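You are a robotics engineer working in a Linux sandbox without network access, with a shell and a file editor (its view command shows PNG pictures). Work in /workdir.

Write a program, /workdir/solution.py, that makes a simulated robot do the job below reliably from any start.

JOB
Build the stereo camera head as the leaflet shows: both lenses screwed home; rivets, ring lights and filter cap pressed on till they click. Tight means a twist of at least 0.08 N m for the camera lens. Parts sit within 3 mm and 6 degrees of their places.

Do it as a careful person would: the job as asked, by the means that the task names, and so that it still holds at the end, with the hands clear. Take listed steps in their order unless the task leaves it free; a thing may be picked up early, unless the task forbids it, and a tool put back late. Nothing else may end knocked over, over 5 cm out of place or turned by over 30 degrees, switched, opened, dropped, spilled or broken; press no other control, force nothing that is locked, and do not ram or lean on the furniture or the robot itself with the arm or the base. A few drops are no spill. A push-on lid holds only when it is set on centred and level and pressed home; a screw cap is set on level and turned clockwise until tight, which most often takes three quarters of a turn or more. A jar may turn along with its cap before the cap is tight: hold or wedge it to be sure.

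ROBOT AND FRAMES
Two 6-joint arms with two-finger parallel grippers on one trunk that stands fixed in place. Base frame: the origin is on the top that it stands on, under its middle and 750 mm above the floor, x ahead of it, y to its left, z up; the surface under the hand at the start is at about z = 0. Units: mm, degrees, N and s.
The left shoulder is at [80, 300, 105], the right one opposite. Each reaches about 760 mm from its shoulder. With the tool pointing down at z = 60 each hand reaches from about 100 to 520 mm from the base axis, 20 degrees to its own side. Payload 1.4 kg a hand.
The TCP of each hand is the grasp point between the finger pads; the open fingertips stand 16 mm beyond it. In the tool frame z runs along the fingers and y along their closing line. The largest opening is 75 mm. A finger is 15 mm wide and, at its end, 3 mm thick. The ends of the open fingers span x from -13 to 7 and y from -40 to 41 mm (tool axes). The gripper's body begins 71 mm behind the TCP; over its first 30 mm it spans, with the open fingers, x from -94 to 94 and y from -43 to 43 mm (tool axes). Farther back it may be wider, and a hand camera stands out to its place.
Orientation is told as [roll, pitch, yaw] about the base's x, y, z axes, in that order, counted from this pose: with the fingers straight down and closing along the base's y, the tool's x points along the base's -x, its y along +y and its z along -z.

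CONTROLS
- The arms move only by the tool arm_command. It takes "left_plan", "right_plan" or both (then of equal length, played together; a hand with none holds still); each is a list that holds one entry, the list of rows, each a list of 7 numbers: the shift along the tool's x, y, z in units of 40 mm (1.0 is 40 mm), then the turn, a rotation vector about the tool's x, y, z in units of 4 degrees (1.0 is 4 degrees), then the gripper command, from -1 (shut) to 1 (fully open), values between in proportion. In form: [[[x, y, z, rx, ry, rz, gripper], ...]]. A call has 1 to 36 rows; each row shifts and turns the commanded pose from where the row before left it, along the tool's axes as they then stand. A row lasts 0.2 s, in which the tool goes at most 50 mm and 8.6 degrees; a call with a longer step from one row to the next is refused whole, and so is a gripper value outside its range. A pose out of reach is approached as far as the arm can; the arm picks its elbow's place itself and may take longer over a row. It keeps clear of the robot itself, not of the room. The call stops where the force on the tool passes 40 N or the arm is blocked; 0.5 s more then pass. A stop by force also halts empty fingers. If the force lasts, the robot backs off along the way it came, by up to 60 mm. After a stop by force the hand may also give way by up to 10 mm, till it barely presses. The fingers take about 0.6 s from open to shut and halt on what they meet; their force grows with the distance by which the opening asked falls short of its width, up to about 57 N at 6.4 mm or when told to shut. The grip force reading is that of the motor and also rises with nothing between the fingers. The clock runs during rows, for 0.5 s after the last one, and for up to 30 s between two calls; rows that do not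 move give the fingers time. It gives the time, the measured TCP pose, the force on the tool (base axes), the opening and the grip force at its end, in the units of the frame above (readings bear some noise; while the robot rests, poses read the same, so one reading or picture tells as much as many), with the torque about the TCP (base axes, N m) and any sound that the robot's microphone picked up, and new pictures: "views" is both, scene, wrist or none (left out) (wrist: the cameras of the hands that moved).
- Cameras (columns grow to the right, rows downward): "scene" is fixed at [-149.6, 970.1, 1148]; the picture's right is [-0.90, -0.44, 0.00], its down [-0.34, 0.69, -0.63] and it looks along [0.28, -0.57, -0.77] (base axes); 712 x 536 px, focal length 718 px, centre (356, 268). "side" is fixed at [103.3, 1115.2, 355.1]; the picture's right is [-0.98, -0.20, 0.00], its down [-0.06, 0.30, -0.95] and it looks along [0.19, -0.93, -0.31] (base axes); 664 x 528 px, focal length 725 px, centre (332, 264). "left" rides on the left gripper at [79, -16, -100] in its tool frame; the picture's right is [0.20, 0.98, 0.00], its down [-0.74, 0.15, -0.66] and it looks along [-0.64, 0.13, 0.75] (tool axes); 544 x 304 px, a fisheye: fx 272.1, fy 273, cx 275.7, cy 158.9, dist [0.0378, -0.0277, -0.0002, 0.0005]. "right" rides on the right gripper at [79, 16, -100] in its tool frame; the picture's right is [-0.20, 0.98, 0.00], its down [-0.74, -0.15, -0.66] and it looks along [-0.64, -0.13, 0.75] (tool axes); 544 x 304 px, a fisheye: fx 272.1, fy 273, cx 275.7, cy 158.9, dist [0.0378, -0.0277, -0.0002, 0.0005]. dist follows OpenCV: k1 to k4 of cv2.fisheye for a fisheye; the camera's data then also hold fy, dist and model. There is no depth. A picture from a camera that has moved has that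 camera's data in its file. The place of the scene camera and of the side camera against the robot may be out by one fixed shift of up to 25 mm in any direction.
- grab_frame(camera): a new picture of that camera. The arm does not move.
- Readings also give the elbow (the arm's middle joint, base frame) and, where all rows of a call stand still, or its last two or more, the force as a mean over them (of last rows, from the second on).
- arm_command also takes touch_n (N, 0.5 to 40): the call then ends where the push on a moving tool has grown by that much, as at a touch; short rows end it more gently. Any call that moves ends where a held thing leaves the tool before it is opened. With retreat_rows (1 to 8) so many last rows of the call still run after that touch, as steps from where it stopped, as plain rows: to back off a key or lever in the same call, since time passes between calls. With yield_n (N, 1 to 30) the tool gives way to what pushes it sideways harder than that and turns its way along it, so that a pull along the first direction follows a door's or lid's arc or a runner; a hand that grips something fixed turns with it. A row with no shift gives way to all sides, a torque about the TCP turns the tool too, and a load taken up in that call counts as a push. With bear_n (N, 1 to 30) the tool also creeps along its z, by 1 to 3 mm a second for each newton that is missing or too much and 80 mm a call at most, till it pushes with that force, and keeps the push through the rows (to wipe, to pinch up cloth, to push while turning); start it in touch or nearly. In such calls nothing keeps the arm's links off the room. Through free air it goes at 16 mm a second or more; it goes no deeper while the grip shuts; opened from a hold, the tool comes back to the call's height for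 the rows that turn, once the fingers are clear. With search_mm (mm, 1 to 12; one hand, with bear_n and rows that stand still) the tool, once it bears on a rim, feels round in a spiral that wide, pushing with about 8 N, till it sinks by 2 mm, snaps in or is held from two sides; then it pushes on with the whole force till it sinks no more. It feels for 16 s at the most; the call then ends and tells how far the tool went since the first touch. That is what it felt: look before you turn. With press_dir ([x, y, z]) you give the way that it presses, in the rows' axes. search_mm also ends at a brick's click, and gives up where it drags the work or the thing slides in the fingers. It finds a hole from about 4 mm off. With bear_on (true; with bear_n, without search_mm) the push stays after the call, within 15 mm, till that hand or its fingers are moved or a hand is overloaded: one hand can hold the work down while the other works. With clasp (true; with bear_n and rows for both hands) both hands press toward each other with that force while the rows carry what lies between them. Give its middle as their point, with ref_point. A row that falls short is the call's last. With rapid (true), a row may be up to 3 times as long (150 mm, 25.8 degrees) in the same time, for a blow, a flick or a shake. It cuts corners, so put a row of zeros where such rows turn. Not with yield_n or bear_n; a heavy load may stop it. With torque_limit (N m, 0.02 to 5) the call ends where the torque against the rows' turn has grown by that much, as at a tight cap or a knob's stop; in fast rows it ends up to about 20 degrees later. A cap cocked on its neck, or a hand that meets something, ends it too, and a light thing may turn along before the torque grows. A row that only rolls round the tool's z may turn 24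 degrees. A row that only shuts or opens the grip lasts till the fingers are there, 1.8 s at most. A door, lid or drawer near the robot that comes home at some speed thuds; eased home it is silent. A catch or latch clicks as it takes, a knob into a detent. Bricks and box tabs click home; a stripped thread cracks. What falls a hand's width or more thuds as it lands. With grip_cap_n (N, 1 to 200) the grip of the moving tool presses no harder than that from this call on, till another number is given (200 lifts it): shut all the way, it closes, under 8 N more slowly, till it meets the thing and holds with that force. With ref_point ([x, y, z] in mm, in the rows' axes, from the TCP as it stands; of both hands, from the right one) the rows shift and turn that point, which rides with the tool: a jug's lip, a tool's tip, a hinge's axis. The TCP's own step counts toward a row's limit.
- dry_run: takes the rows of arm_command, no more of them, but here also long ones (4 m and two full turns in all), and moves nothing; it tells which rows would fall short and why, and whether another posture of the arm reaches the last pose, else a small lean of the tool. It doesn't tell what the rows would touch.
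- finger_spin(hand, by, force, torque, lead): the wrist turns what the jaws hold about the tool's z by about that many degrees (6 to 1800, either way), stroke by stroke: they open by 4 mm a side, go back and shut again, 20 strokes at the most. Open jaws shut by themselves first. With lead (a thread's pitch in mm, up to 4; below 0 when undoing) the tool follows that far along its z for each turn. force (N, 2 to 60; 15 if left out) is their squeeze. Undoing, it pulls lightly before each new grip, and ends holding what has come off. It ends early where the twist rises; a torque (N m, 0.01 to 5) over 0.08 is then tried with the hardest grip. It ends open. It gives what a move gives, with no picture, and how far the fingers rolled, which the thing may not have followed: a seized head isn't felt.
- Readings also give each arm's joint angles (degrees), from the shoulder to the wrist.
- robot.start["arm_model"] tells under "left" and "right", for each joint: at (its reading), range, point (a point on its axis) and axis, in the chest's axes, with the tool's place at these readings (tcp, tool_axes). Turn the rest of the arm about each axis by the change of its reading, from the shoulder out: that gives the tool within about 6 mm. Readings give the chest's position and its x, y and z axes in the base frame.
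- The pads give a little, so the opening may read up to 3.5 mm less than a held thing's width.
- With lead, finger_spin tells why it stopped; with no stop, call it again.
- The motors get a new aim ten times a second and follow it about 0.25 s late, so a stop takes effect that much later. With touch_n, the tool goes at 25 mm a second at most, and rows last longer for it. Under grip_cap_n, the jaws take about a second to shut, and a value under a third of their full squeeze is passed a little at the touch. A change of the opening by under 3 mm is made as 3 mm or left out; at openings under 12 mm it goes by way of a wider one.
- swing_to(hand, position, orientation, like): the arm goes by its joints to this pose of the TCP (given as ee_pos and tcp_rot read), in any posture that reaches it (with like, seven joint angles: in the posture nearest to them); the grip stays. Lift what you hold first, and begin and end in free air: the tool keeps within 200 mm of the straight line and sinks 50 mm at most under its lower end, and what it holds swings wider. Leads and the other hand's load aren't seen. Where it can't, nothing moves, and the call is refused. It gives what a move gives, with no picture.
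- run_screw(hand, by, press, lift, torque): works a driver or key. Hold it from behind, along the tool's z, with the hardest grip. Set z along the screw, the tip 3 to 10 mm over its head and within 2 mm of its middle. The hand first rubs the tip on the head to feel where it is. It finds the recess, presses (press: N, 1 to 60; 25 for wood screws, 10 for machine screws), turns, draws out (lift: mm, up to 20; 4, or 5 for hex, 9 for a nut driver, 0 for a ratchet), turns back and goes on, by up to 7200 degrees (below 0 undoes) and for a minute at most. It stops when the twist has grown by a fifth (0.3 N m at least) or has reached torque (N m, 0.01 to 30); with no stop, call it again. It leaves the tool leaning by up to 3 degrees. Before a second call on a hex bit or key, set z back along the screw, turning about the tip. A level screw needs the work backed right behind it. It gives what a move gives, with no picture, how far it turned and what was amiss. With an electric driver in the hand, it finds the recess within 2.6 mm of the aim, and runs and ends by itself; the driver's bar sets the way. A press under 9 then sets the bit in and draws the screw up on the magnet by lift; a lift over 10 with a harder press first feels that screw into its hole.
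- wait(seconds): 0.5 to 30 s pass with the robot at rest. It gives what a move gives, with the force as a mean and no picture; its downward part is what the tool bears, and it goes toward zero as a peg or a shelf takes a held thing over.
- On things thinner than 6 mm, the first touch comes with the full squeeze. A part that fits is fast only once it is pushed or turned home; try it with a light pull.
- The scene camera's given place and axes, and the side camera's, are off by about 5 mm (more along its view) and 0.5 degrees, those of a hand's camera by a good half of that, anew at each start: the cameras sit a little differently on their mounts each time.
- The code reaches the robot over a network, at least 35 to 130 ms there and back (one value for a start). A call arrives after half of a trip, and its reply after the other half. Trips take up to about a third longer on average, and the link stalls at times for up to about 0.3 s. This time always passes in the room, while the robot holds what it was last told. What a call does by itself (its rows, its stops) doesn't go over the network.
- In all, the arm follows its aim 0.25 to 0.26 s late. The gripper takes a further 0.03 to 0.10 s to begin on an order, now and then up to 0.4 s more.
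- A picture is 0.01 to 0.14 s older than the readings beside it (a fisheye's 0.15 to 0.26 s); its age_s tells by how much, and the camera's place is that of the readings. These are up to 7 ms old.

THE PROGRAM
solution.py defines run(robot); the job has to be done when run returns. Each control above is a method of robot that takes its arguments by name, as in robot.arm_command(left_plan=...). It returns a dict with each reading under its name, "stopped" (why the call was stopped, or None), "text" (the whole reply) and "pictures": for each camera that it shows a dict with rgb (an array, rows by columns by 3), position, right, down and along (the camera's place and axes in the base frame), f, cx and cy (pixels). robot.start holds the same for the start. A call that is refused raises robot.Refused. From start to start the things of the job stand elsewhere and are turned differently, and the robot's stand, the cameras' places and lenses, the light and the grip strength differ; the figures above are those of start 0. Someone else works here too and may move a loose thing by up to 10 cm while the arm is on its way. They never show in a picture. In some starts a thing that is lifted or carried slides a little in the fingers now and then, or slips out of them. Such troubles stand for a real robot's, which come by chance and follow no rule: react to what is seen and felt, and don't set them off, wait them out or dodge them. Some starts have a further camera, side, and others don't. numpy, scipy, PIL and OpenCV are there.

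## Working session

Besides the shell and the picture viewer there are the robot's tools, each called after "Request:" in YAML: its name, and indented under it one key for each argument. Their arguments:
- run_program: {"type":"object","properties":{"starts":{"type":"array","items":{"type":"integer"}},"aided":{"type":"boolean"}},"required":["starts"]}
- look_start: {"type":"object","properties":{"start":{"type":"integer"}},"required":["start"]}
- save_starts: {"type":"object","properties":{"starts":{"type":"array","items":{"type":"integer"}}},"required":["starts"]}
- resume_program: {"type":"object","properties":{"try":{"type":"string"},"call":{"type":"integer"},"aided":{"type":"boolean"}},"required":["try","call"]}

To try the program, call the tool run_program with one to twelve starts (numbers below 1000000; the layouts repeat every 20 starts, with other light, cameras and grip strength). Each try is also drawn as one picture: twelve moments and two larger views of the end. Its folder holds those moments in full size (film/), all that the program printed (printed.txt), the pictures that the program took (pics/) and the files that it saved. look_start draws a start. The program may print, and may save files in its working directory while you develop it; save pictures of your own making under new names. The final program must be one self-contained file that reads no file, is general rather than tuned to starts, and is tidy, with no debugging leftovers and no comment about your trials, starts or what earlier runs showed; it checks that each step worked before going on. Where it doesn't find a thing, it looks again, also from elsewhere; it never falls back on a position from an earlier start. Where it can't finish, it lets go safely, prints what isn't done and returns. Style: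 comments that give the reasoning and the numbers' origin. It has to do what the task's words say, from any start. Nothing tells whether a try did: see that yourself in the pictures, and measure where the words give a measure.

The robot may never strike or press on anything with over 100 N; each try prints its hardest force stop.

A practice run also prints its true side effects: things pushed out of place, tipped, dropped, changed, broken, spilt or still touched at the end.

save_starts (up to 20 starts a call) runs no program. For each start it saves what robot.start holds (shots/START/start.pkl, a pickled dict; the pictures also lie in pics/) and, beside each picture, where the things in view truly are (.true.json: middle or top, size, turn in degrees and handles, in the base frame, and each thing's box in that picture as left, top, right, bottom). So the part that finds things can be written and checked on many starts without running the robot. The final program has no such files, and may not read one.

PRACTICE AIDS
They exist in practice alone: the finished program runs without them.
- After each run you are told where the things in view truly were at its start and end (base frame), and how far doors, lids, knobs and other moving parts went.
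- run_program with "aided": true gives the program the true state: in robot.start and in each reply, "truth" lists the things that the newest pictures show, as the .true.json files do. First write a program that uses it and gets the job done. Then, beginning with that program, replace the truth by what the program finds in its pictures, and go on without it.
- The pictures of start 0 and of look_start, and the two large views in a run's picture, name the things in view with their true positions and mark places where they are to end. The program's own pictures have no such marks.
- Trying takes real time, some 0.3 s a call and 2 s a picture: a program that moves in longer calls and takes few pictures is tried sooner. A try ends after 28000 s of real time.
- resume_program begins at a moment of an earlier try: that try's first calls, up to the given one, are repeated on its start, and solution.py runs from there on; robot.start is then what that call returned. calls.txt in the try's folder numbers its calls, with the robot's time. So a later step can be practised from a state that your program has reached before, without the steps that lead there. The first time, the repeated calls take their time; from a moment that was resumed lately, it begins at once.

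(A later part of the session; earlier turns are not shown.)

```bash
cd /workdir; ls -R runs/003_start4 | head -50; head -c 13000 runs/003_start4/printed.txt | cut -c1-400; head -5 runs/003_start4/calls.txt
```

```text
runs/003_start4:
calls.txt
film
film.png
pics
printed.txt
solution.py

runs/003_start4/film:
00_0s.png
01_6s.png
02_16s.png
03_22s.png
04_27s.png
05_38s.png
06_44s.png
07_55s.png
08_60s.png
09_61s.png
10_62s.png
11_62s.png

runs/003_start4/pics:
000_left.json
000_left.png
000_right.json
000_right.png
000_scene.json
000_scene.png
000_side.json
000_side.png
087_left.json
087_left.png
088_left.json
088_left.png
090_left.json
090_left.png
090_scene.json
090_scene.png
091_scene.json
091_scene.png
092_scene.json
092_scene.png
/workdir/runs/003_start4 2 ['Refused', 'start']
[{'name': 'camera housing', 'centre': [261.0, 246.0, 21.0], 'size': [200.0, 86.0, 42.0], 'yaw': 173.0, 'tilt': 0, 'foot_top_z': [0.0, 42.0]}, {'name': 'dot projector', 'centre': [235.0, 589.0, 25.0], 'size': [20.0, 20.0, 42.0], 'yaw': -87.0, 'tilt': 0, 'foot_top_z': [4.0, 46.0]}, {'name': 'face plate', 'centre': [390.0, 528.0, 28.0], 'size': [200.0, 86.0, 20.0], 'yaw': -87.0, 'tilt': 0, 'foot_top_
 0.0 [183.4, 528.0, 122.6] [-0.1, 0.6, 0.5] [0.2, -0.3, -0.8] [-53.5, 2.8, 0.0, 102.4, 75.3, 90.4, -53.0] None
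zero 0.8 [183.5, 528.0, 122.6] [-0.1, 0.6, 0.5] [0.1, 0.3, 0.8] [-53.5, 2.8, 0.0, 102.3, 75.3, 90.4, -53.0] None
zero 1.6 [183.5, 528.0, 122.6] [-0.1, 0.6, 0.5] [-0.1, -0.2, 0.1] [-53.5, 2.8, 0.0, 102.3, 75.3, 90.4, -53.0] None
zero 2.4 [183.5, 528.0, 122.6] [-0.1, 0.6, 0.5] [0.0, -0.7, 0.5] [-53.5, 2.8, 0.0, 102.3, 75.3, 90.4, -53.0] None
clock: 2.4
left_ee_pos: [183.5, 528.0, 122.6]
left_tcp_rot: [-0.1, 0.6, 0.5]
left_contact_force: [0.0, -0.7, 0.5]
left_mean force: [0.2, 0.16, -0.25]
left_ft_torque: [-0.01, 0.01, -0.02]
left_grip_width: 75.0
left_gripper_force: 0.0
left_joint angles: [-53.5, 2.8, 0.0, 102.3, 75.3, 90.4, -53.0]
left_elbow: [79.9, 326.0, 369.0]
right_ee_pos: [398.4, -294.6, 120.2]
right_tcp_rot: [0.6, 1.2, 0.2]
right_contact_force: [0.1, 0.2, -0.1]
right_mean force: [0.02, 0.02, 0.02]
right_ft_torque: [-0.06, -0.02, -0.03]
right_grip_width: 75.0
right_gripper_force: 0.0
right_joint angles: [0.6, 26.0, 0.0, 73.8, 81.4, 89.4, 0.3]
right_elbow: [195.9, -299.0, 342.0]
left joints allow a turn about the tool's z of: [60.0, -180.0]
chest position: [0.0, 0.2, 105.0]
chest axes: [[1.0, 0.0, 0.0], [0.0, 1.0, 0.0], [0.0, 0.0, 1.0]] dict_keys(['stopped', 'text', 'clock', 'left_ee_pos', 'left_tcp_rot', 'left_contact_force', 'left_mean force', 'left_ft_torque', 'left_grip_width', 'left_gripper_force', 'left_joint angles', 'left_elbow', 'right_ee_pos', 'right_tcp_rot', 'right_contact_force', 'right_mean force', 'right_ft_torque', 'right_grip_width', 'right_gripper_f
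2.2505667209625244
ax0 1 3.1 [183.1, 528.1, 122.6] [-0.1, 0.6, 0.6] [-0.3, 0.5, 0.2] [-53.6, 2.8, 0.0, 102.4, 75.3, 90.4, -53.0] None
ax0 1 3.9 [183.0, 528.1, 122.6] [-0.1, 0.6, 0.6] [-0.4, 0.6, 0.3] [-53.6, 2.8, 0.0, 102.4, 75.3, 90.4, -53.0] None
ax0 1 4.7 [182.3, 528.8, 122.8] [-0.1, 0.6, 0.7] [0.3, 0.7, -0.4] [-53.8, 2.7, 0.0, 102.4, 75.2, 90.4, -53.2] None
ax0 1 5.5 [181.1, 529.2, 122.6] [-0.1, 0.6, 0.7] [1.5, 0.6, -0.6] [-54.1, 2.7, 0.0, 102.5, 75.2, 90.4, -53.3] None
ax0 1 6.3 [180.6, 528.8, 122.1] [-0.2, 0.6, 0.7] [0.4, -0.1, -0.3] [-54.1, 2.7, 0.0, 102.6, 75.2, 90.4, -53.3] None
ax0 1 7.0 [179.6, 529.4, 122.2] [-0.2, 0.6, 0.8] [0.0, 1.3, 0.9] [-54.4, 2.6, 0.0, 102.6, 75.2, 90.4, -53.6] None
ax0 -1 7.8 [179.8, 529.0, 121.7] [-0.2, 0.7, 0.7] [0.8, 0.2, 0.5] [-54.3, 2.7, 0.0, 102.7, 75.2, 90.4, -53.5] None
ax0 -1 8.6 [180.1, 528.7, 121.9] [-0.3, 0.7, 0.6] [0.9, -0.1, 0.7] [-54.1, 2.7, 0.0, 102.7, 75.2, 90.4, -53.5] None
ax0 -1 9.4 [180.2, 528.8, 121.9] [-0.3, 0.7, 0.6] [-0.4, 0.1, 0.5] [-54.1, 2.7, 0.0, 102.7, 75.3, 90.4, -53.6] None
ax0 -1 10.2 [181.3, 528.3, 121.8] [-0.3, 0.7, 0.4] [-0.9, 0.0, 0.0] [-53.9, 2.7, 0.0, 102.6, 75.3, 90.4, -53.5] None
ax0 -1 11.0 [181.3, 528.3, 121.8] [-0.3, 0.7, 0.4] [0.5, 0.0, -0.1] [-53.9, 2.7, 0.0, 102.6, 75.3, 90.4, -53.5] None
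ax0 -1 11.8 [182.3, 527.7, 122.1] [-0.3, 0.7, 0.3] [-1.1, 0.1, -0.2] [-53.7, 2.8, 0.0, 102.6, 75.3, 90.4, -53.4] None
ax1 1 12.5 [181.8, 528.0, 122.2] [-0.3, 0.7, 0.3] [0.1, -0.7, -0.4] [-53.8, 2.8, 0.0, 102.6, 75.3, 90.4, -53.4] None
ax1 1 13.3 [182.2, 528.1, 122.3] [-0.2, 0.7, 0.3] [-0.8, -1.2, -0.1] [-53.7, 2.8, 0.0, 102.5, 75.3, 90.4, -53.4] None
ax1 1 14.1 [182.0, 528.9, 122.5] [-0.2, 0.6, 0.4] [-0.8, -1.1, -0.9] [-53.8, 2.8, 0.0, 102.4, 75.3, 90.4, -53.5] None
ax1 1 14.9 [182.5, 530.0, 122.7] [-0.1, 0.6, 0.4] [-0.2, -0.3, -0.1] [-53.9, 3.0, 0.0, 102.2, 75.3, 90.4, -53.5] None
ax1 1 15.7 [182.2, 530.3, 122.5] [-0.2, 0.7, 0.5] [0.7, -1.8, -1.3] [-54.0, 3.2, 0.0, 102.0, 75.3, 90.4, -53.5] None
ax1 1 16.4 [182.8, 531.4, 122.8] [-0.1, 0.6, 0.5] [-0.4, -1.1, -2.1] [-54.0, 3.3, 0.0, 101.8, 75.3, 90.4, -53.5] None
ax1 -1 17.2 [183.0, 531.4, 122.8] [-0.1, 0.6, 0.5] [0.4, -1.8, 0.1] [-54.0, 3.3, 0.0, 101.8, 75.3, 90.4, -53.5] None
ax1 -1 18.0 [183.3, 531.3, 122.8] [-0.1, 0.6, 0.5] [0.8, -0.1, 0.3] [-53.9, 3.3, 0.0, 101.8, 75.3, 90.4, -53.5] None
ax1 -1 18.8 [183.2, 531.0, 122.8] [-0.1, 0.6, 0.4] [-0.4, -0.5, -1.2] [-53.9, 3.3, 0.0, 101.8, 75.3, 90.4, -53.5] None
ax1 -1 19.6 [183.8, 531.0, 122.8] [-0.1, 0.6, 0.3] [-0.6, -0.1, 0.9] [-53.8, 3.3, 0.0, 101.8, 75.3, 90.4, -53.4] None
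ax1 -1 20.3 [183.9, 530.9, 122.8] [-0.1, 0.6, 0.3] [-0.4, 0.6, 0.1] [-53.7, 3.3, 0.0, 101.8, 75.3, 90.4, -53.4] None
ax1 -1 21.1 [184.3, 530.7, 122.7] [-0.1, 0.6, 0.3] [1.1, 0.3, -0.6] [-53.7, 3.3, 0.0, 101.8, 75.3, 90.4, -53.3] None
ax2 1 21.9 [184.2, 530.7, 122.7] [-0.1, 0.6, 0.3] [0.6, 0.7, 0.6] [-53.7, 3.3, 0.0, 101.8, 75.3, 90.4, -53.4] None
ax2 1 22.7 [183.5, 529.0, 121.1] [-0.4, 0.8, 0.3] [0.2, 1.0, -0.3] [-53.6, 3.3, 0.0, 102.3, 75.3, 90.4, -53.3] None
ax2 1 23.4 [183.4, 529.0, 120.7] [-0.4, 0.8, 0.3] [0.6, 0.5, 0.7] [-53.7, 3.3, 0.0, 102.4, 75.2, 90.4, -53.4] None
ax2 1 24.2 [182.7, 528.3, 119.1] [-0.6, 0.9, 0.3] [1.6, 0.8, 1.9] [-53.7, 3.3, 0.0, 102.7, 75.0, 90.4, -53.4] None
ax2 1 25.0 [182.5, 527.8, 117.9] [-0.7, 1.0, 0.3] [-0.9, 0.0, 0.5] [-53.6, 3.3, 0.0, 103.0, 74.8, 90.4, -53.3] None
ax2 1 25.8 [182.4, 527.7, 117.1] [-0.7, 1.0, 0.3] [0.5, 0.5, 0.5] [-53.6, 3.3, 0.0, 103.2, 74.6, 90.4, -53.4] None
ax2 -1 26.7 [182.4, 527.6, 117.1] [-0.7, 1.0, 0.3] [0.5, 0.3, -0.5] [-53.6, 3.3, 0.0, 103.2, 74.6, 90.4, -53.3] None
ax2 -1 27.5 [182.5, 527.6, 117.1] [-0.7, 1.0, 0.3] [0.2, 0.6, -0.2] [-53.6, 3.3, 0.0, 103.2, 74.6, 90.4, -53.3] None
ax2 -1 28.2 [182.5, 527.6, 117.2] [-0.7, 1.0, 0.3] [-0.7, 0.5, -0.4] [-53.6, 3.3, 0.0, 103.2, 74.7, 90.4, -53.4] None
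ax2 -1 29.0 [182.2, 527.8, 117.3] [-0.7, 1.0, 0.3] [-0.4, 0.0, 0.4] [-53.7, 3.3, 0.0, 103.2, 74.7, 90.4, -53.4] None
ax2 -1 29.9 [182.2, 527.6, 117.4] [-0.7, 1.0, 0.3] [0.6, 0.7, -0.2] [-53.7, 3.2, 0.0, 103.2, 74.7, 90.4, -53.3] None
ax2 -1 30.6 [182.9, 528.6, 118.3] [-0.5, 0.9, 0.3] [-0.4, 0.1, 0.0] [-53.7, 3.3, 0.0, 103.0, 74.7, 90.4, -53.3] None
37.50388860702515
big ax0 1 31.4 [166.9, 530.5, 121.3] [0.2, 0.4, 0.7] [0.7, -0.4, 0.1] [-56.6, 0.9, 0.0, 104.6, 74.5, 90.4, -55.9] None
zero 32.2 [166.8, 530.4, 121.3] [0.2, 0.4, 0.8] [0.4, 0.4, 0.5] [-56.6, 0.9, 0.0, 104.6, 74.6, 90.4, -55.9] None
big ax0 -1 33.0 [182.1, 528.9, 121.5] [0.0, 0.5, 0.3] [-1.1, -1.2, -0.3] [-53.8, 2.6, 0.0, 102.8, 74.8, 90.4, -53.5] None
zero 33.8 [182.3, 529.0, 121.5] [0.1, 0.4, 0.3] [-0.6, -2.2, -0.2] [-53.8, 2.6, 0.0, 102.8, 74.8, 90.4, -53.5] None
big ax1 1 34.5 [183.9, 547.1, 121.6] [0.2, 0.4, 0.6] [-0.8, -0.4, -0.7] [-55.6, 6.0, 0.0, 99.2, 75.0, 90.4, -55.0] None
zero 35.3 [183.9, 547.1, 121.7] [0.2, 0.4, 0.6] [-1.3, -1.1, -0.4] [-55.6, 5.9, 0.0, 99.2, 75.0, 90.4, -55.0] None
big ax1 -1 36.1 [184.9, 532.1, 120.4] [-0.1, 0.5, 0.4] [0.9, 1.2, 0.1] [-53.8, 3.6, 0.0, 102.0, 74.8, 90.4, -53.4] None
zero 36.9 [184.9, 532.0, 120.4] [-0.1, 0.5, 0.4] [1.0, 0.9, 0.6] [-53.8, 3.6, 0.0, 102.0, 74.8, 90.4, -53.4] None
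big ax2 1 37.7 [182.7, 528.9, 103.3] [-0.6, 1.0, 0.3] [0.4, 1.2, 1.4] [-53.8, 3.7, 0.0, 106.0, 71.4, 90.4, -53.4] None
zero 38.4 [182.6, 528.8, 103.0] [-0.7, 1.0, 0.3] [0.6, 1.7, -0.6] [-53.8, 3.7, 0.0, 106.0, 71.4, 90.4, -53.4] None
big ax2 -1 39.2 [183.2, 529.7, 117.8] [-0.6, 0.9, 0.4] [-0.4, -0.4, -2.4] [-53.8, 3.6, 0.0, 102.7, 74.7, 90.4, -53.4] None
zero 40.0 [183.4, 530.0, 117.8] [-0.5, 0.9, 0.4] [-0.2, 0.5, -0.2] [-53.8, 3.6, 0.0, 102.7, 74.6, 90.4, -53.4] None
ax3 1 40.8 [182.9, 529.9, 122.0] [-0.7, 0.7, 0.6] [-1.1, -0.5, -0.4] [-54.0, 3.6, 0.0, 101.7, 75.7, 90.1, -53.4] None
ax3 1 41.5 [183.2, 529.3, 122.6] [-1.5, 0.8, 0.6] [-0.7, -0.4, -1.2] [-54.1, 4.1, 0.0, 101.1, 76.5, 89.8, -53.5] None
ax3 1 42.3 [183.4, 528.5, 122.0] [-2.5, 0.8, 0.8] [0.0, 0.0, -1.2] [-54.3, 4.8, 0.0, 100.4, 77.3, 89.2, -53.5] None
ax3 1 43.1 [182.8, 528.6, 122.7] [-3.1, 0.5, 0.7] [-0.7, -0.9, -1.5] [-54.8, 5.1, 0.0, 100.0, 77.8, 88.6, -54.1] None
ax3 -1 43.9 [183.5, 529.0, 122.7] [-3.0, 0.6, 0.6] [0.7, -0.3, 0.7] [-54.6, 5.1, 0.0, 100.0, 77.7, 88.8, -54.0] None
ax3 -1 44.7 [183.8, 529.2, 122.5] [-2.8, 0.7, 0.5] [0.7, 0.8, 0.1] [-54.5, 5.1, 0.0, 100.1, 77.5, 88.9, -54.0] None
ax3 -1 45.5 [184.1, 527.6, 122.0] [-2.1, 0.9, 0.3] [1.4, 1.0, 0.1] [-53.9, 4.4, 0.0, 100.9, 76.9, 89.5, -53.6] None
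ax3 -1 46.2 [183.3, 527.3, 122.2] [-1.3, 0.5, 0.2] [0.3, 1.1, -0.5] [-53.9, 3.4, 0.0, 101.8, 76.1, 89.7, -53.6] None
ax4 1 47.0 [183.6, 527.2, 122.8] [-0.7, 1.6, 0.2] [0.5, -0.1, -0.4] [-53.1, 3.5, 0.0, 101.7, 76.2, 90.8, -52.9] None
ax4 1 47.9 [183.6, 527.1, 123.0] [-0.5, 2.0, 0.3] [0.5, 0.3, 1.1] [-52.8, 3.7, 0.0, 101.6, 76.3, 91.3, -52.5] None
ax4 1 48.7 [182.8, 527.5, 123.4] [-0.1, 2.9, 0.2] [-0.3, -0.8, -0.5] [-52.5, 3.9, 0.0, 101.6, 76.4, 92.2, -52.2] None
ax4 1 49.5 [183.5, 527.3, 121.4] [-0.3, 3.8, 0.2] [-0.9, -0.7, 0.5] [-52.0, 4.6, 0.0, 101.4, 76.6, 92.8, -51.7] None
ax4 -1 50.3 [183.2, 527.5, 121.3] [-0.2, 3.6, 0.3] [0.1, 0.2, 0.2] [-52.1, 4.5, 0.0, 101.5, 76.5, 92.7, -51.8] None
ax4 -1 51.0 [183.3, 527.5, 121.0] [-0.3, 3.4, 0.4] [1.3, 0.4, 0.0] [-52.2, 4.4, 0.0, 101.6, 76.3, 92.5, -51.8] None
ax4 -1 51.8 [183.2, 528.2, 121.9] [-0.3, 2.5, 0.7] [0.7, 0.3, -0.3] [-52.8, 4.0, 0.0, 101.7, 76.1, 91.8, -52.1] None
ax4 -1 52.6 [182.9, 528.3, 122.2] [-0.4, 1.5, 0.8] [1.1, 0.7, 1.4] [-53.4, 3.5, 0.0, 101.9, 75.8, 90.9, -52.5] None
ax5 1 53.4 [183.0, 528.6, 122.0] [-0.5, 1.2, -0.1] [2.0, 1.1, 0.0] [-53.4, 3.4, 0.0, 102.1, 75.7, 90.7, -53.5] None
ax5 1 54.1 [182.8, 528.2, 121.7] [-0.5, 1.0, -1.2] [1.4, 1.4, 0.0] [-53.4, 3.1, 0.0, 102.4, 75.5, 90.5, -54.6] None
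ax5 1 54.9 [183.1, 528.4, 121.7] [-0.5, 1.1, -1.8] [-0.3, 0.0, 0.4] [-53.3, 3.1, 0.0, 102.4, 75.6, 90.6, -55.1] None
ax5 1 55.7 [183.3, 529.0, 121.7] [-0.6, 1.1, -2.8] [-0.7, 1.5, 0.3] [-53.2, 3.1, 0.0, 102.4, 75.6, 90.6, -56.0] None
ax5 -1 56.6 [183.8, 528.9, 121.5] [-0.5, 1.1, -2.8] [0.5, 1.0, 0.1] [-53.1, 3.1, 0.0, 102.4, 75.6, 90.6, -55.9] None
ax5 -1 57.4 [183.0, 528.5, 121.6] [-0.5, 1.1, -2.0] [0.2, 0.5, 0.5] [-53.3, 3.1, 0.0, 102.4, 75.6, 90.6, -55.2] None
ax5 -1 58.1 [183.4, 527.8, 121.7] [-0.5, 1.1, -1.0] [0.0, -0.3, -0.1] [-53.3, 3.1, 0.0, 102.4, 75.6, 90.6, -54.3] None
ax5 -1 58.9 [182.9, 527.3, 121.8] [-0.5, 1.1, -0.1] [0.6, 0.2, 0.3] [-53.4, 3.1, 0.0, 102.4, 75.6, 90.6, -53.4] None
74.10572528839111
{'stopped': None, 'text': 'left hand would fall short: row 1 (row 1: joint 4 at its end (1 is at the shoulder); short by 201.0 mm and 0.0 degrees; no clear posture reaches the last pose from here)', 'left hand would fall short': 'row 1 (row 1: joint 4 at its end (1 is at the shoulder); short by 201.0 mm and 0.0 degrees; no clear posture reaches the last pose from here)', 'truth': [{'name': 'camera
1 0.8 s arm_command
2 1.6 s arm_command
3 2.4 s arm_command
4 3.1 s arm_command
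5 3.9 s arm_command
```

```bash
cd /workdir
python3 -c "
from PIL import Image
W=Image.new('RGB',(544*3,304*3*2))
for i,n in enumerate(['088','090']):
    W.paste(Image.open(f'runs/003_start4/pics/{n}_left.png').resize((544*3,304*3),Image.BICUBIC),(0,i*912))
W.save('tmp/a.png')
"; cat runs/003_start4/pics/090_left.json; grep -n "^taken" -A1 runs/003_start4/printed.txt | cut -c1-300
```

```text
{"position": [106.5, 511.3, 224.1], "right": [-0.2011, 0.9796, -0.0045], "down": [0.751, 0.1572, 0.6413], "along": [0.6288, 0.1256, -0.7673], "f": 272.1, "cx": 275.7, "cy": 158.9, "fy": 273.0, "dist": [0.0378, -0.0277, -0.0002, 0.0005], "model": "fisheye", "age_s": 0.195}105:taken dict_keys(['stopped', 'text', 'taken', 'truth', 'pictures']) 1.6771767139434814
106-clock: 60.2
--
172:taken dict_keys(['stopped', 'text', 'taken', 'truth', 'pictures']) 10.838778257369995
```

View /workdir/tmp/a.png

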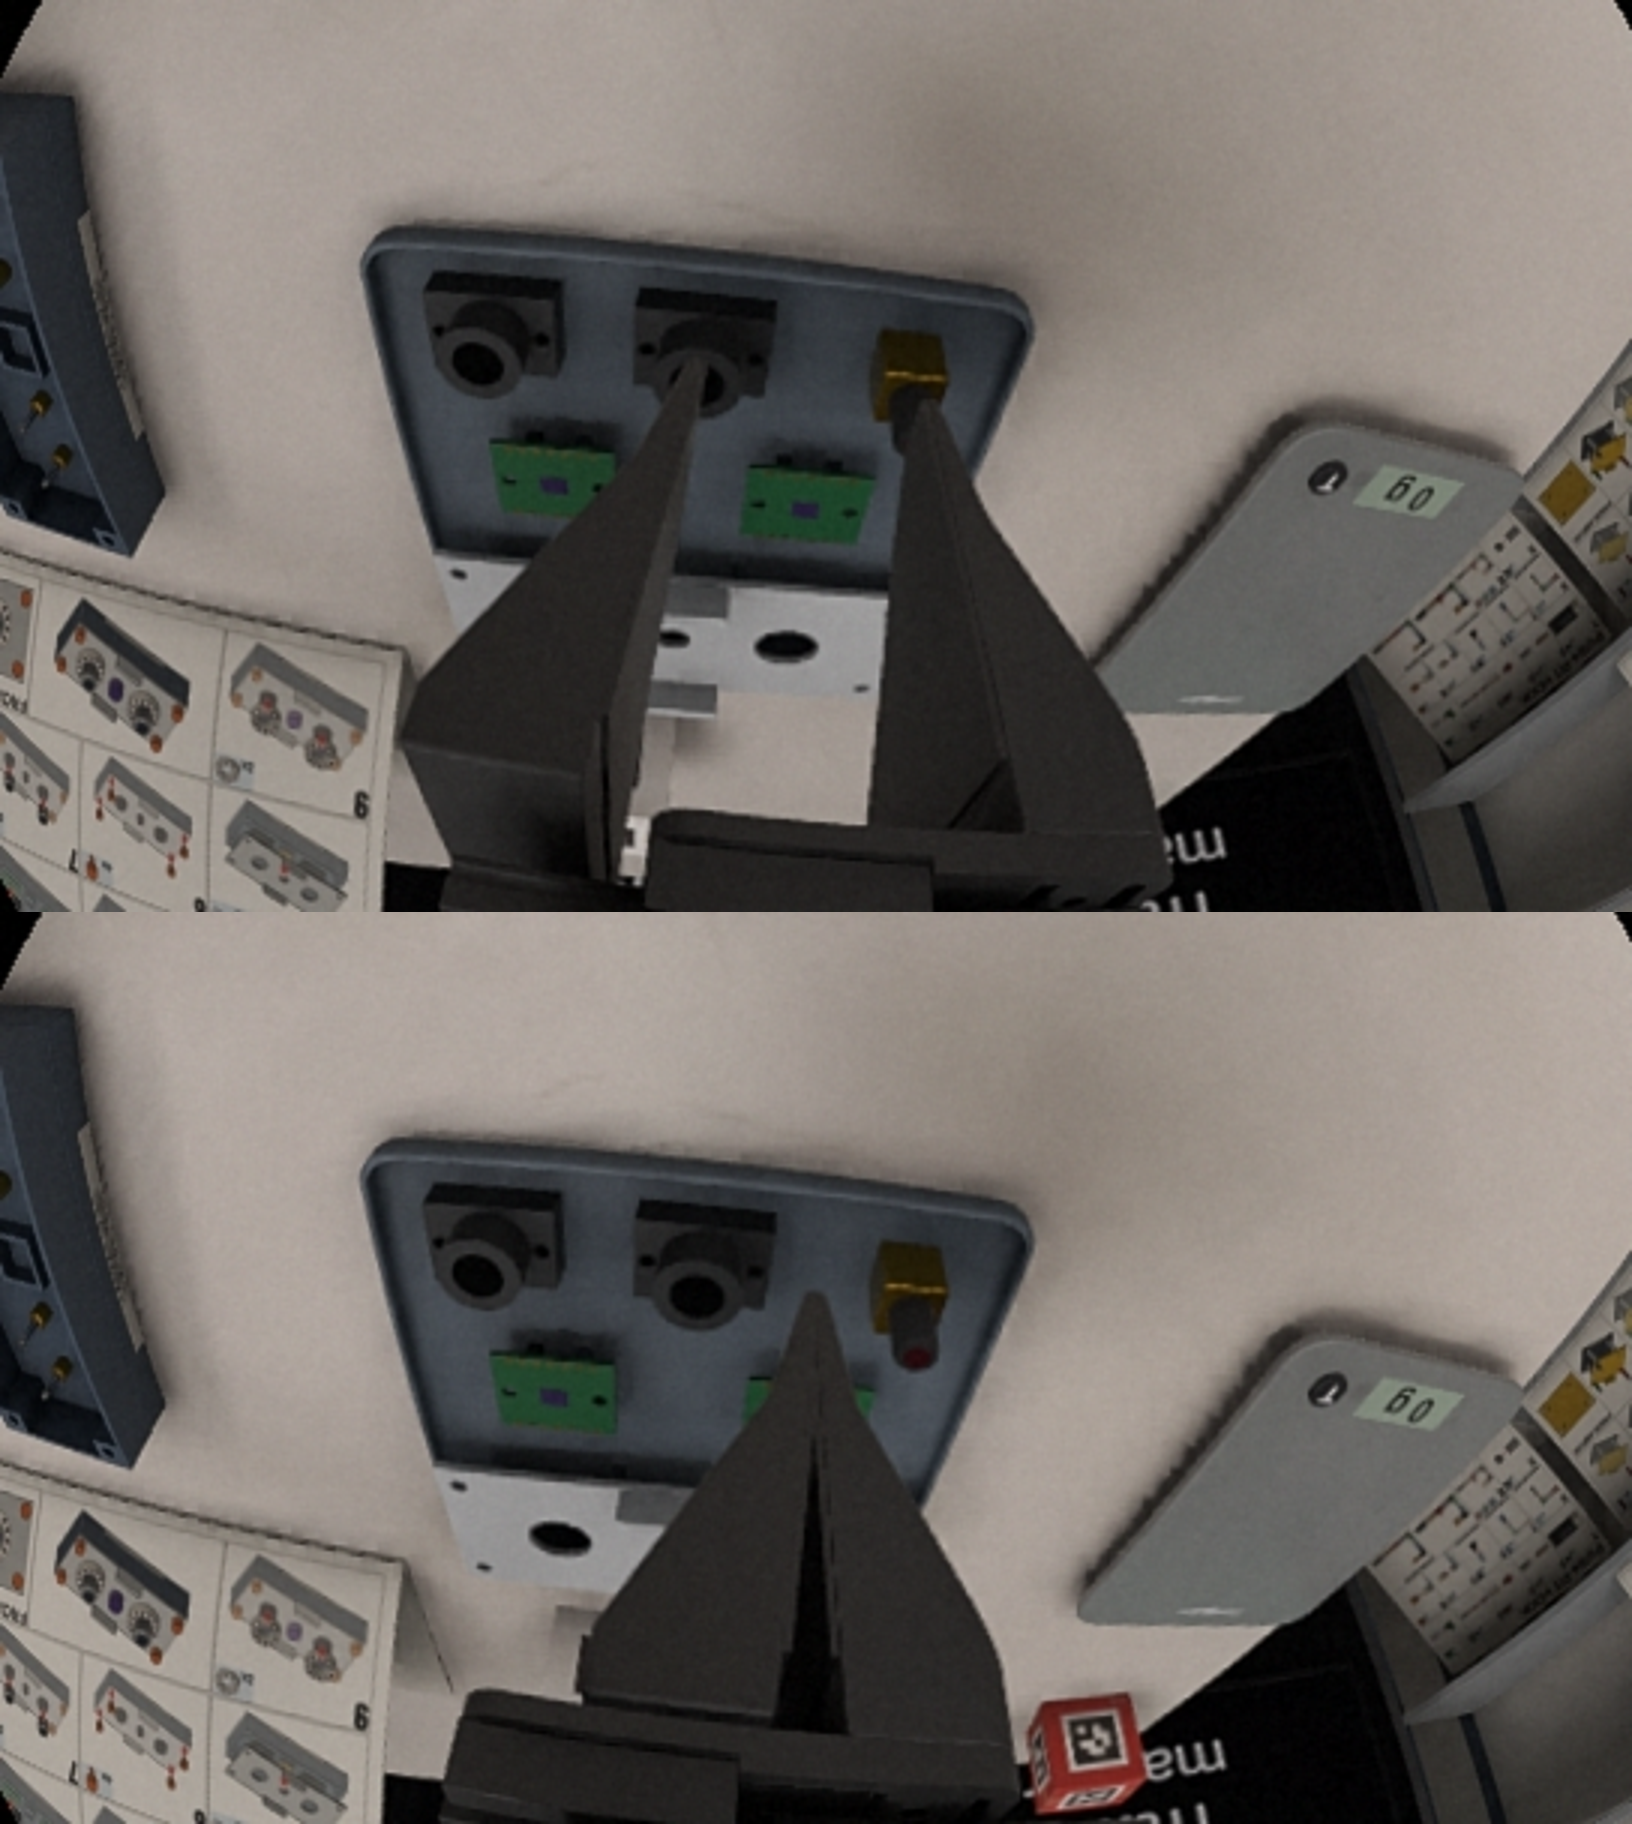

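```bash
cd /workdir; cat > kin.py <<'EOF'
import numpy as np
from scipy.spatial.transform import Rotation as Rot
R0=np.diag([-1.,1,-1])
J=[0,1,3,4,5,6]
def rotv(v):
    return Rot.from_rotvec(v).as_matrix()
def logr(R):
    return Rot.from_matrix(R).as_rotvec()
def T_(R,p):
    T=np.eye(4); T[:3,:3]=R; T[:3,3]=p; return T
def pose(r,h):
    return T_(Rot.from_euler('xyz',r[h+'_tcp_rot'],degrees=True).as_matrix()@R0, r[h+'_ee_pos'])
def tool(p,yaw=0,pitch=0,roll=0):
    return T_(Rot.from_euler('xyz',[roll,pitch,yaw],degrees=True).as_matrix()@R0,p)
class Kin:
    def __init__(s,start,h):
        m=start['arm_model'][h]; c=np.array(start['chest position'])
        s.at=np.array(m['at'])[J]; s.rng=np.array(m['range'])[J]
        s.pt=np.array(m['point'])[J]+c; s.ax=np.array(m['axis'])[J]; s.ax/=np.linalg.norm(s.ax,axis=1)[:,None]
        s.T0=T_(Rot.from_matrix(np.array(m['tool_axes']).T).as_matrix(),np.array(m['tcp'])+c)
    def fk(s,q,jac=False):
        T=np.eye(4); A=[];P=[]
        for i in range(6):
            A.append(T[:3,:3]@s.ax[i]); P.append(T[:3,:3]@s.pt[i]+T[:3,3])
            R=rotv(s.ax[i]*np.radians(q[i]-s.at[i])); T=T@T_(R,s.pt[i]-R@s.pt[i])
        T=T@s.T0
        if not jac: return T
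        A=np.array(A);P=np.array(P)
        return T,np.vstack([np.cross(A,T[:3,3]-P).T*np.pi/180,A.T])
    def ik(s,T,q):
        q=np.array(q,float)
        for i in range(60):
            F,Jm=s.fk(q,True)
            e=np.r_[T[:3,3]-F[:3,3],np.degrees(logr(T[:3,:3]@F[:3,:3].T))]
            if np.abs(e).max()<1e-3: return q,True
            d=np.linalg.solve(Jm.T@Jm+1e-4*np.eye(6),Jm.T@e)
            q+=d*min(1,20/np.abs(d).max())
        return q,False
    def ok(s,q,m=1): return bool(np.all(q>s.rng[:,0]+m) and np.all(q<s.rng[:,1]-m))
EOF
python3 -c "
from kin import *
import pickle,re,ast
np.set_printoptions(precision=2,suppress=True,linewidth=200)
st=pickle.load(open('shots/4/start.pkl','rb'))
K=Kin(st,'left'); print(K.T0, pose(st,'left'))
for l in list(open('runs/003_start4/printed.txt'))[30:100:6]:
    m=re.findall(r'\[[^\[\]]*\]',l)
    if len(m)==4:
        p,r,f,q=[np.array(ast.literal_eval(x)) for x in m]
        T=K.fk(q[J]); q2,ok=K.ik(tool(p,r[2],r[1],r[0]),q[J]); print(T[:3,3]-p,q2-q[J])
# canonical geometry
for s in (0,4,6):
  st=pickle.load(open(f'shots/{s}/start.pkl','rb'))
  for h in ('left','right'):
    K=Kin(st,h); print(s,h,K.fk([0,0,90,90,90,0])[:3].ravel())
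K=Kin(st,'left')
for yaw in (0,45,90,115):
  for z in (10,50,100,150,200):
    rr=[r for r in range(60,600,10) if (lambda a:a[1] and K.ok(a[0]))(K.ik(tool([60+r,300,z],yaw),[0,30,80,70,90,yaw]))]
    print(yaw,z,rr[:1],rr[-1:],len(rr))
"
```

```text
[[ -1.    -0.01  -0.01 183.5 ]
 [ -0.01   1.    -0.   528.3 ]
 [  0.01  -0.    -1.   122.7 ]
 [  0.     0.     0.     1.  ]] [[ -1.    -0.01  -0.01 183.4 ]
 [ -0.01   1.    -0.   528.  ]
 [  0.01  -0.    -1.   122.6 ]
 [  0.     0.     0.     1.  ]]
[-0.05  0.06 -0.06] [ 0.03 -0.06  0.05 -0.05  0.02  0.03]
[ 0.32  0.18 -0.17] [-0.04 -0.03 -0.01  0.08 -0.02 -0.03]
[ 0.09  0.24 -0.15] [ 0.04 -0.08  0.05 -0.    0.04  0.04]
[0.06 0.09 0.  ] [ 0.    0.02 -0.01  0.02  0.02  0.11]
[-0.21 -0.14 -0.24] [ 0.02 -0.05 -0.02 -0.04 -0.    0.03]
[ 0.2   0.46 -0.09] [ 0.01 -0.06  0.04  0.07 -0.02  0.02]
[ 0.18  0.42 -0.03] [ 0.04 -0.05  0.06  0.05  0.04  0.05]
[-0.36  0.06  0.12] [ 0.03  0.01  0.01 -0.04 -0.06  0.04]
[ 0.08  0.18 -0.04] [ 0.03 -0.07  0.06 -0.03  0.04  0.04]
[-0.11  0.3   0.02] [ 0.04 -0.02  0.03  0.01 -0.03  0.05]
[ 0.08  0.06 -0.04] [-0.01 -0.12  0.11 -0.11  0.    0.06]
[-0.1   0.14 -0.13] [ 0.04 -0.07  0.04 -0.04  0.01  0.05]
0 left [ -1.     0.     0.   281.03   0.     1.     0.   299.99  -0.     0.    -1.   188.72]
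0 right [  -1.      0.      0.    280.98    0.      1.      0.   -299.98   -0.      0.     -1.    188.72]
4 left [ -1.     0.    -0.   280.91   0.     1.     0.   300.21   0.     0.    -1.   188.7 ]
4 right [  -1.      0.      0.    281.02    0.      1.      0.   -299.83   -0.      0.     -1.    188.71]
6 left [ -1.    -0.    -0.   280.84  -0.     1.     0.   299.99   0.     0.    -1.   188.7 ]
6 right [  -1.     -0.     -0.    280.88   -0.      1.      0.   -299.99    0.      0.     -1.    188.79]
0 10 [60] [460] 41
0 50 [60] [440] 39
0 100 [60] [400] 35
0 150 [110] [330] 23
0 200 [] [] 0
45 10 [60] [480] 43
45 50 [60] [460] 41
45 100 [60] [420] 37
45 150 [120] [340] 23
45 200 [] [] 0
90 10 [60] [510] 46
90 50 [60] [490] 44
90 100 [70] [450] 39
90 150 [150] [370] 23
90 200 [] [] 0
115 10 [60] [520] 47
115 50 [60] [500] 45
115 100 [100] [460] 37
115 150 [170] [390] 23
115 200 [] [] 0
```

```bash
cd /workdir; cat > explib.py <<'EOF'
import pickle, time
LOG=[]
class Arm:
    def __init__(s,robot,h):
        s.robot=robot; s.h=h; s.K=Kin(robot.start,h); s.r=robot.start
        s.Tc=pose(s.r,h); s.q=np.array(s.r[h+'_joint angles'])[J]; s.g=s.r[h+'_grip_width']/37.5-1
    def send(s,Ts,g=None,tag='',**kw):
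        if g is not None: s.g=g
        rows=[];T0=s.Tc
        for T in Ts:
            D=np.linalg.inv(s.Tc)@T
            rows.append([*map(float,D[:3,3]/40),*map(float,np.degrees(logr(D[:3,:3]))/4),float(s.g)]); s.Tc=T
        r=s.robot.arm_command(**{s.h+'_plan':[rows]},**kw)
        s.r=r; s.q=s.K.ik(s.Tc,s.q)[0]
        LOG.append(dict(h=s.h,tag=tag,T0=T0,Ts=Ts,kw=kw,r=r))
        if r['stopped']: print('STOP',r['stopped'])
        return r
    def line(s,T,step=35,deg=7):
        A=s.Tc; w=logr(A[:3,:3].T@T[:3,:3]); n=int(max(1,np.ceil(max(np.linalg.norm(T[:3,3]-A[:3,3])/step,np.degrees(np.linalg.norm(w))/deg))))
        return [T_(A[:3,:3]@rotv(w*k/n),A[:3,3]+(T[:3,3]-A[:3,3])*k/n) for k in range(1,n+1)]
    def go(s,T,g=None,tag='',step=35,**kw):
        q,ok=s.K.ik(T,s.q)
        if not(ok and s.K.ok(q)): print('unreachable',tag,q); return None
        Ts=s.line(T,step)+[T]
        while len(Ts)>36: s.send(Ts[:36],g); Ts=Ts[36:]
        r=s.send(Ts,g,tag,**kw); s.show(tag); return r
    def show(s,tag):
        r=s.r;h=s.h; M=pose(r,h)
        print(tag,r['clock'],'p',M[:3,3],'dp',M[:3,3]-s.Tc[:3,3],'dq',s.K.ik(M,s.q)[0]-s.q,'F',r[h+'_contact_force'],'w',r[h+'_grip_width'],r[h+'_gripper_force'],r['stopped'] or '',r.get('sound',''))
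np.set_printoptions(precision=2,suppress=True,linewidth=220)
def save(): pickle.dump(LOG,open('log.pkl','wb'))
EOF
cat > exp1.py <<'EOF'
def run(robot):
  try:
    L=Arm(robot,'left'); R=Arm(robot,'right')
    V=dict(views='wrist')
    L.go(tool([250,495,70]),tag='mounts',**V)
    L.go(tool([262,500,52]),tag='mounts',**V)
    L.go(tool([255,589,68]),tag='proj',**V)
    L.go(tool([310,560,62]),tag='board',**V)
    L.go(tool([335,500,62]),tag='board',**V)
    L.go(tool([400,528,62]),tag='plate',**V)
    L.go(tool([385,520,65],80),tag='plate',**V)
    L.go(tool([300,500,65],80),tag='board',**V)
    L.go(tool([250,560,68],80),tag='mount',**V)
    L.go(tool([260,530,80],20,-25),tag='mount side',**V)
    L.go(tool([250,400,110]),tag='via')
    L.go(tool([230,250,110]),tag='housing',**V)
    L.go(tool([200,250,64],-7),tag='housing',**V)
    L.go(tool([250,246,64],-7),tag='housing',**V)
    L.go(tool([300,240,64],-7),tag='housing',**V)
    L.go(tool([230,250,30],-7),g=0,tag='housing',**V)
    L.go(tool([240,248,64],-7),tag='up')
    L.go(tool([250,248,70],-7,-25),g=1,tag='housing side',**V)
    L.go(tool([261,220,70],-90),tag='housing',**V)
    L.go(tool([210,220,64],-90),tag='housing',**V)
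    L.go(tool([250,300,120],0),tag='end')
    R.go(tool([300,-200,110]),tag='tray',**V)
    R.go(tool([265,-190,56]),tag='rivets',**V)
    R.go(tool([285,-240,56]),tag='rivets',**V)
    R.go(tool([350,-165,58]),tag='lens',**V)
    R.go(tool([350,-250,56]),tag='cap',**V)
    R.go(tool([420,-238,40]),tag='ring',**V)
    R.go(tool([400,-238,60]),tag='up')
    R.go(tool([350,-200,70],0,-30),tag='side',**V)
    R.go(tool([270,-200,62],0,-30),tag='side',**V)
    R.go(tool([300,-200,110]),tag='tray')
    T=tool([250,-250,100],10)
    r=robot.swing_to(hand='right',position=[250,-250,100],orientation=[0,0,10]); R.r=r; R.Tc=T; R.q=R.K.ik(T,R.q)[0]; R.show('swing'); print(r['text'])
    R.go(T,tag='zero')
    rng=np.random.default_rng(0)
    for i in range(14):
        R.go(tool([250+rng.uniform(-80,80),-200+rng.uniform(-150,150),100+rng.uniform(-20,20)],rng.uniform(-30,60)),tag='rand')
  finally: save()
EOF
cat kin.py explib.py exp1.py > solution.py
```

```text
(no output)
```

Request:
run_program:
  starts: [4]
  aided: true

```text
start 4: the program ran to its end; ended at 80 s after 47 calls; force stops 1, the hardest at 40 N; side effects: none; picture: runs/004_start4/film.png
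truly, at the start (base frame, mm): camera housing middle [261.0, 246.0, 21.0], turned 173.0 degrees; dot projector middle [235.0, 589.0, 25.0], turned -87.0 degrees; face plate middle [390.0, 528.0, 28.0], turned -87.0 degrees; sensor board middle [298.0, 569.0, 18.0], turned -87.0 degrees; lens mount middle [238.0, 525.0, 17.0], turned -87.0 degrees; sensor board middle [302.0, 479.0, 18.0], turned -87.0 degrees; lens mount middle [241.0, 460.0, 17.0], turned -87.0 degrees; push rivet middle [261.0, -116.0, 21.0], turned -90.0 degrees; push rivet middle [261.0, -166.0, 21.0], turned -90.0 degrees; push rivet middle [262.0, -216.0, 21.0], turned -90.0 degrees; push rivet middle [262.0, -266.0, 21.0], turned -90.0 degrees; camera lens middle [343.0, -131.0, 22.0], turned -90.0 degrees; camera lens middle [343.0, -197.0, 22.0], turned -90.0 degrees; ring light middle [409.0, -142.0, 10.0], turned -90.0 degrees; ring light middle [410.0, -238.0, 10.0], turned -90.0 degrees; filter cap middle [344.0, -259.0, 12.0], turned -90.0 degrees
truly, at the end (base frame, mm): camera housing middle [261.0, 246.0, 21.0], turned 173.0 degrees; dot projector middle [235.0, 589.0, 25.0], turned -87.0 degrees; face plate middle [390.0, 528.0, 28.0], turned -87.0 degrees; sensor board middle [298.0, 569.0, 18.0], turned -87.0 degrees; lens mount middle [238.0, 525.0, 17.0], turned -87.0 degrees; sensor board middle [302.0, 479.0, 18.0], turned -87.0 degrees; lens mount middle [241.0, 460.0, 17.0], turned -87.0 degrees; push rivet middle [261.0, -116.0, 21.0], turned -90.0 degrees; push rivet middle [261.0, -166.0, 21.0], turned -90.0 degrees; push rivet middle [262.0, -216.0, 21.0], turned -89.0 degrees; push rivet middle [262.0, -266.0, 21.0], turned -90.0 degrees; camera lens middle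 [343.0, -131.0, 22.0], turned -90.0 degrees; camera lens middle [343.0, -197.0, 22.0], turned -90.0 degrees; ring light middle [409.0, -142.0, 10.0], turned -90.0 degrees; ring light middle [410.0, -238.0, 10.0], turned -90.0 degrees; filter cap middle [344.0, -259.0, 12.0], turned -90.0 degrees
_grip_width: 75.0
left_gripper_force: 0.1
left_joint angles: [1.1, -1.5, 0.0, 104.4, 77.0, 89.9, 0.4]
left_elbow: [72.9, 299.9, 368.9]
right_ee_pos: [250.0, -250.0, 101.2]
right_tcp_rot: [-0.6, 0.6, 9.9]
right_contact_force: [1.0, -0.6, 1.1]
right_ft_torque: [-0.03, -0.03, 0.0]
right_grip_width: 75.0
right_gripper_force: 0.0
right_joint angles: [14.2, -6.1, 0.0, 115.9, 70.8, 90.5, 4.3]
right_elbow: [52.0, -302.1, 367.8]
chest position: [0.0, 0.2, 105.0]
chest axes: [[1.0, 0.0, 0.0], [0.0, 1.0, 0.0], [0.0, 0.0, 1.0]]
stops so far: 1, the hardest at 40 N
zero 51.5 p [ 249.8 -250.   101.1] dp [-0.2  0.   1.1] dq [ 0.37  0.63 -0.68  0.79  0.55  0.47] F [1.6, 0.2, 0.3] w 75.0 0.0  
rand 53.5 p [ 272.1 -268.1   84.4] dp [0.19 0.96 2.76] dq [ 0.45 -0.34 -0.39  0.39  0.2  -0.17] F [0.3, 0.5, -0.4] w 75.0 0.0  
rand 56.3 p [300.4 -77.3 104.7] dp [ 0.28 -1.13  0.43] dq [-0.31 -0.65  0.72 -0.59 -0.14  0.45] F [-0.2, -1.4, -0.6] w 75.0 0.0  
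rand 59.1 p [257.2 -69.2 110.7] dp [ 0.22  0.28 -1.93] dq [-0.01  0.76 -0.4   0.21 -0.12 -0.87] F [1.1, -0.5, 0.1] w 75.0 0.1  
rand 61.5 p [ 302.4 -338.6  107.4] dp [-4.78  1.32 -1.79] dq [ 0.33 -0.91  1.41 -0.36  0.49  0.64] F [-1.3, -0.3, -0.5] w 75.0 0.0  
rand 63.3 p [ 305.  -189.6   92.8] dp [-3.11 -2.04  0.81] dq [-0.12 -0.33  0.29  0.55 -0.02 -0.28] F [-0.8, 0.1, -0.1] w 75.0 0.0  
rand 65.2 p [ 178.9 -312.4  108.4] dp [4.37 0.32 1.58] dq [ 0.22  0.75 -0.79 -0.27  0.19  0.26] F [0.0, 0.7, 0.6] w 75.0 0.1  
rand 67.0 p [ 263.9 -237.3  118.6] dp [-4.56 -2.4  -1.29] dq [-0.17 -0.7   0.99  0.13 -0.08  0.1 ] F [-0.3, -0.3, 0.7] w 75.0 0.0  
rand 69.4 p [ 275.2 -157.8  108.3] dp [-4.49 -2.94  0.76] dq [-0.09 -0.49  0.5   0.71 -0.1  -0.38] F [0.1, -0.2, 0.5] w 75.0 0.0  
rand 70.8 p [ 193.3 -134.5  102.1] dp [ 1.68 -0.95  1.09] dq [-0.57  0.85 -0.87  0.8  -0.21 -0.65] F [0.9, 0.8, 0.1] w 75.0 0.1  
rand 72.2 p [248.6 -84.8 117.3] dp [ 0.87 -1.65 -0.06] dq [-0.51 -0.73  0.83 -0.72 -0.25 -0.01] F [-0.2, -1.0, -2.0] w 75.0 0.0  
rand 74.0 p [ 261.5 -252.2  104. ] dp [0.06 1.24 0.23] dq [ 0.44  0.76 -0.63  0.61  0.17  0.15] F [0.0, 1.1, 0.1] w 75.0 0.2  
rand 75.7 p [229.1 -84.6  89.9] dp [-3.56 -1.68  0.81] dq [ 0.18 -0.57  0.55  0.27 -0.21  0.07] F [-0.2, -1.1, -0.5] w 75.0 0.1  
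rand 77.5 p [186.7 -96.4 112. ] dp [3.26 3.81 0.52] dq [-0.06  0.57 -0.69 -0.5  -0.16 -0.42] F [1.3, 0.8, 0.2] w 75.0 0.1  
rand 79.9 p [ 307.4 -331.1   93. ] dp [-2.84  1.33 -0.44] dq [ 0.43 -0.11  0.32  0.36  0.42  0.35] F [-0.9, 0.2, -1.0] w 75.0 0.1
```

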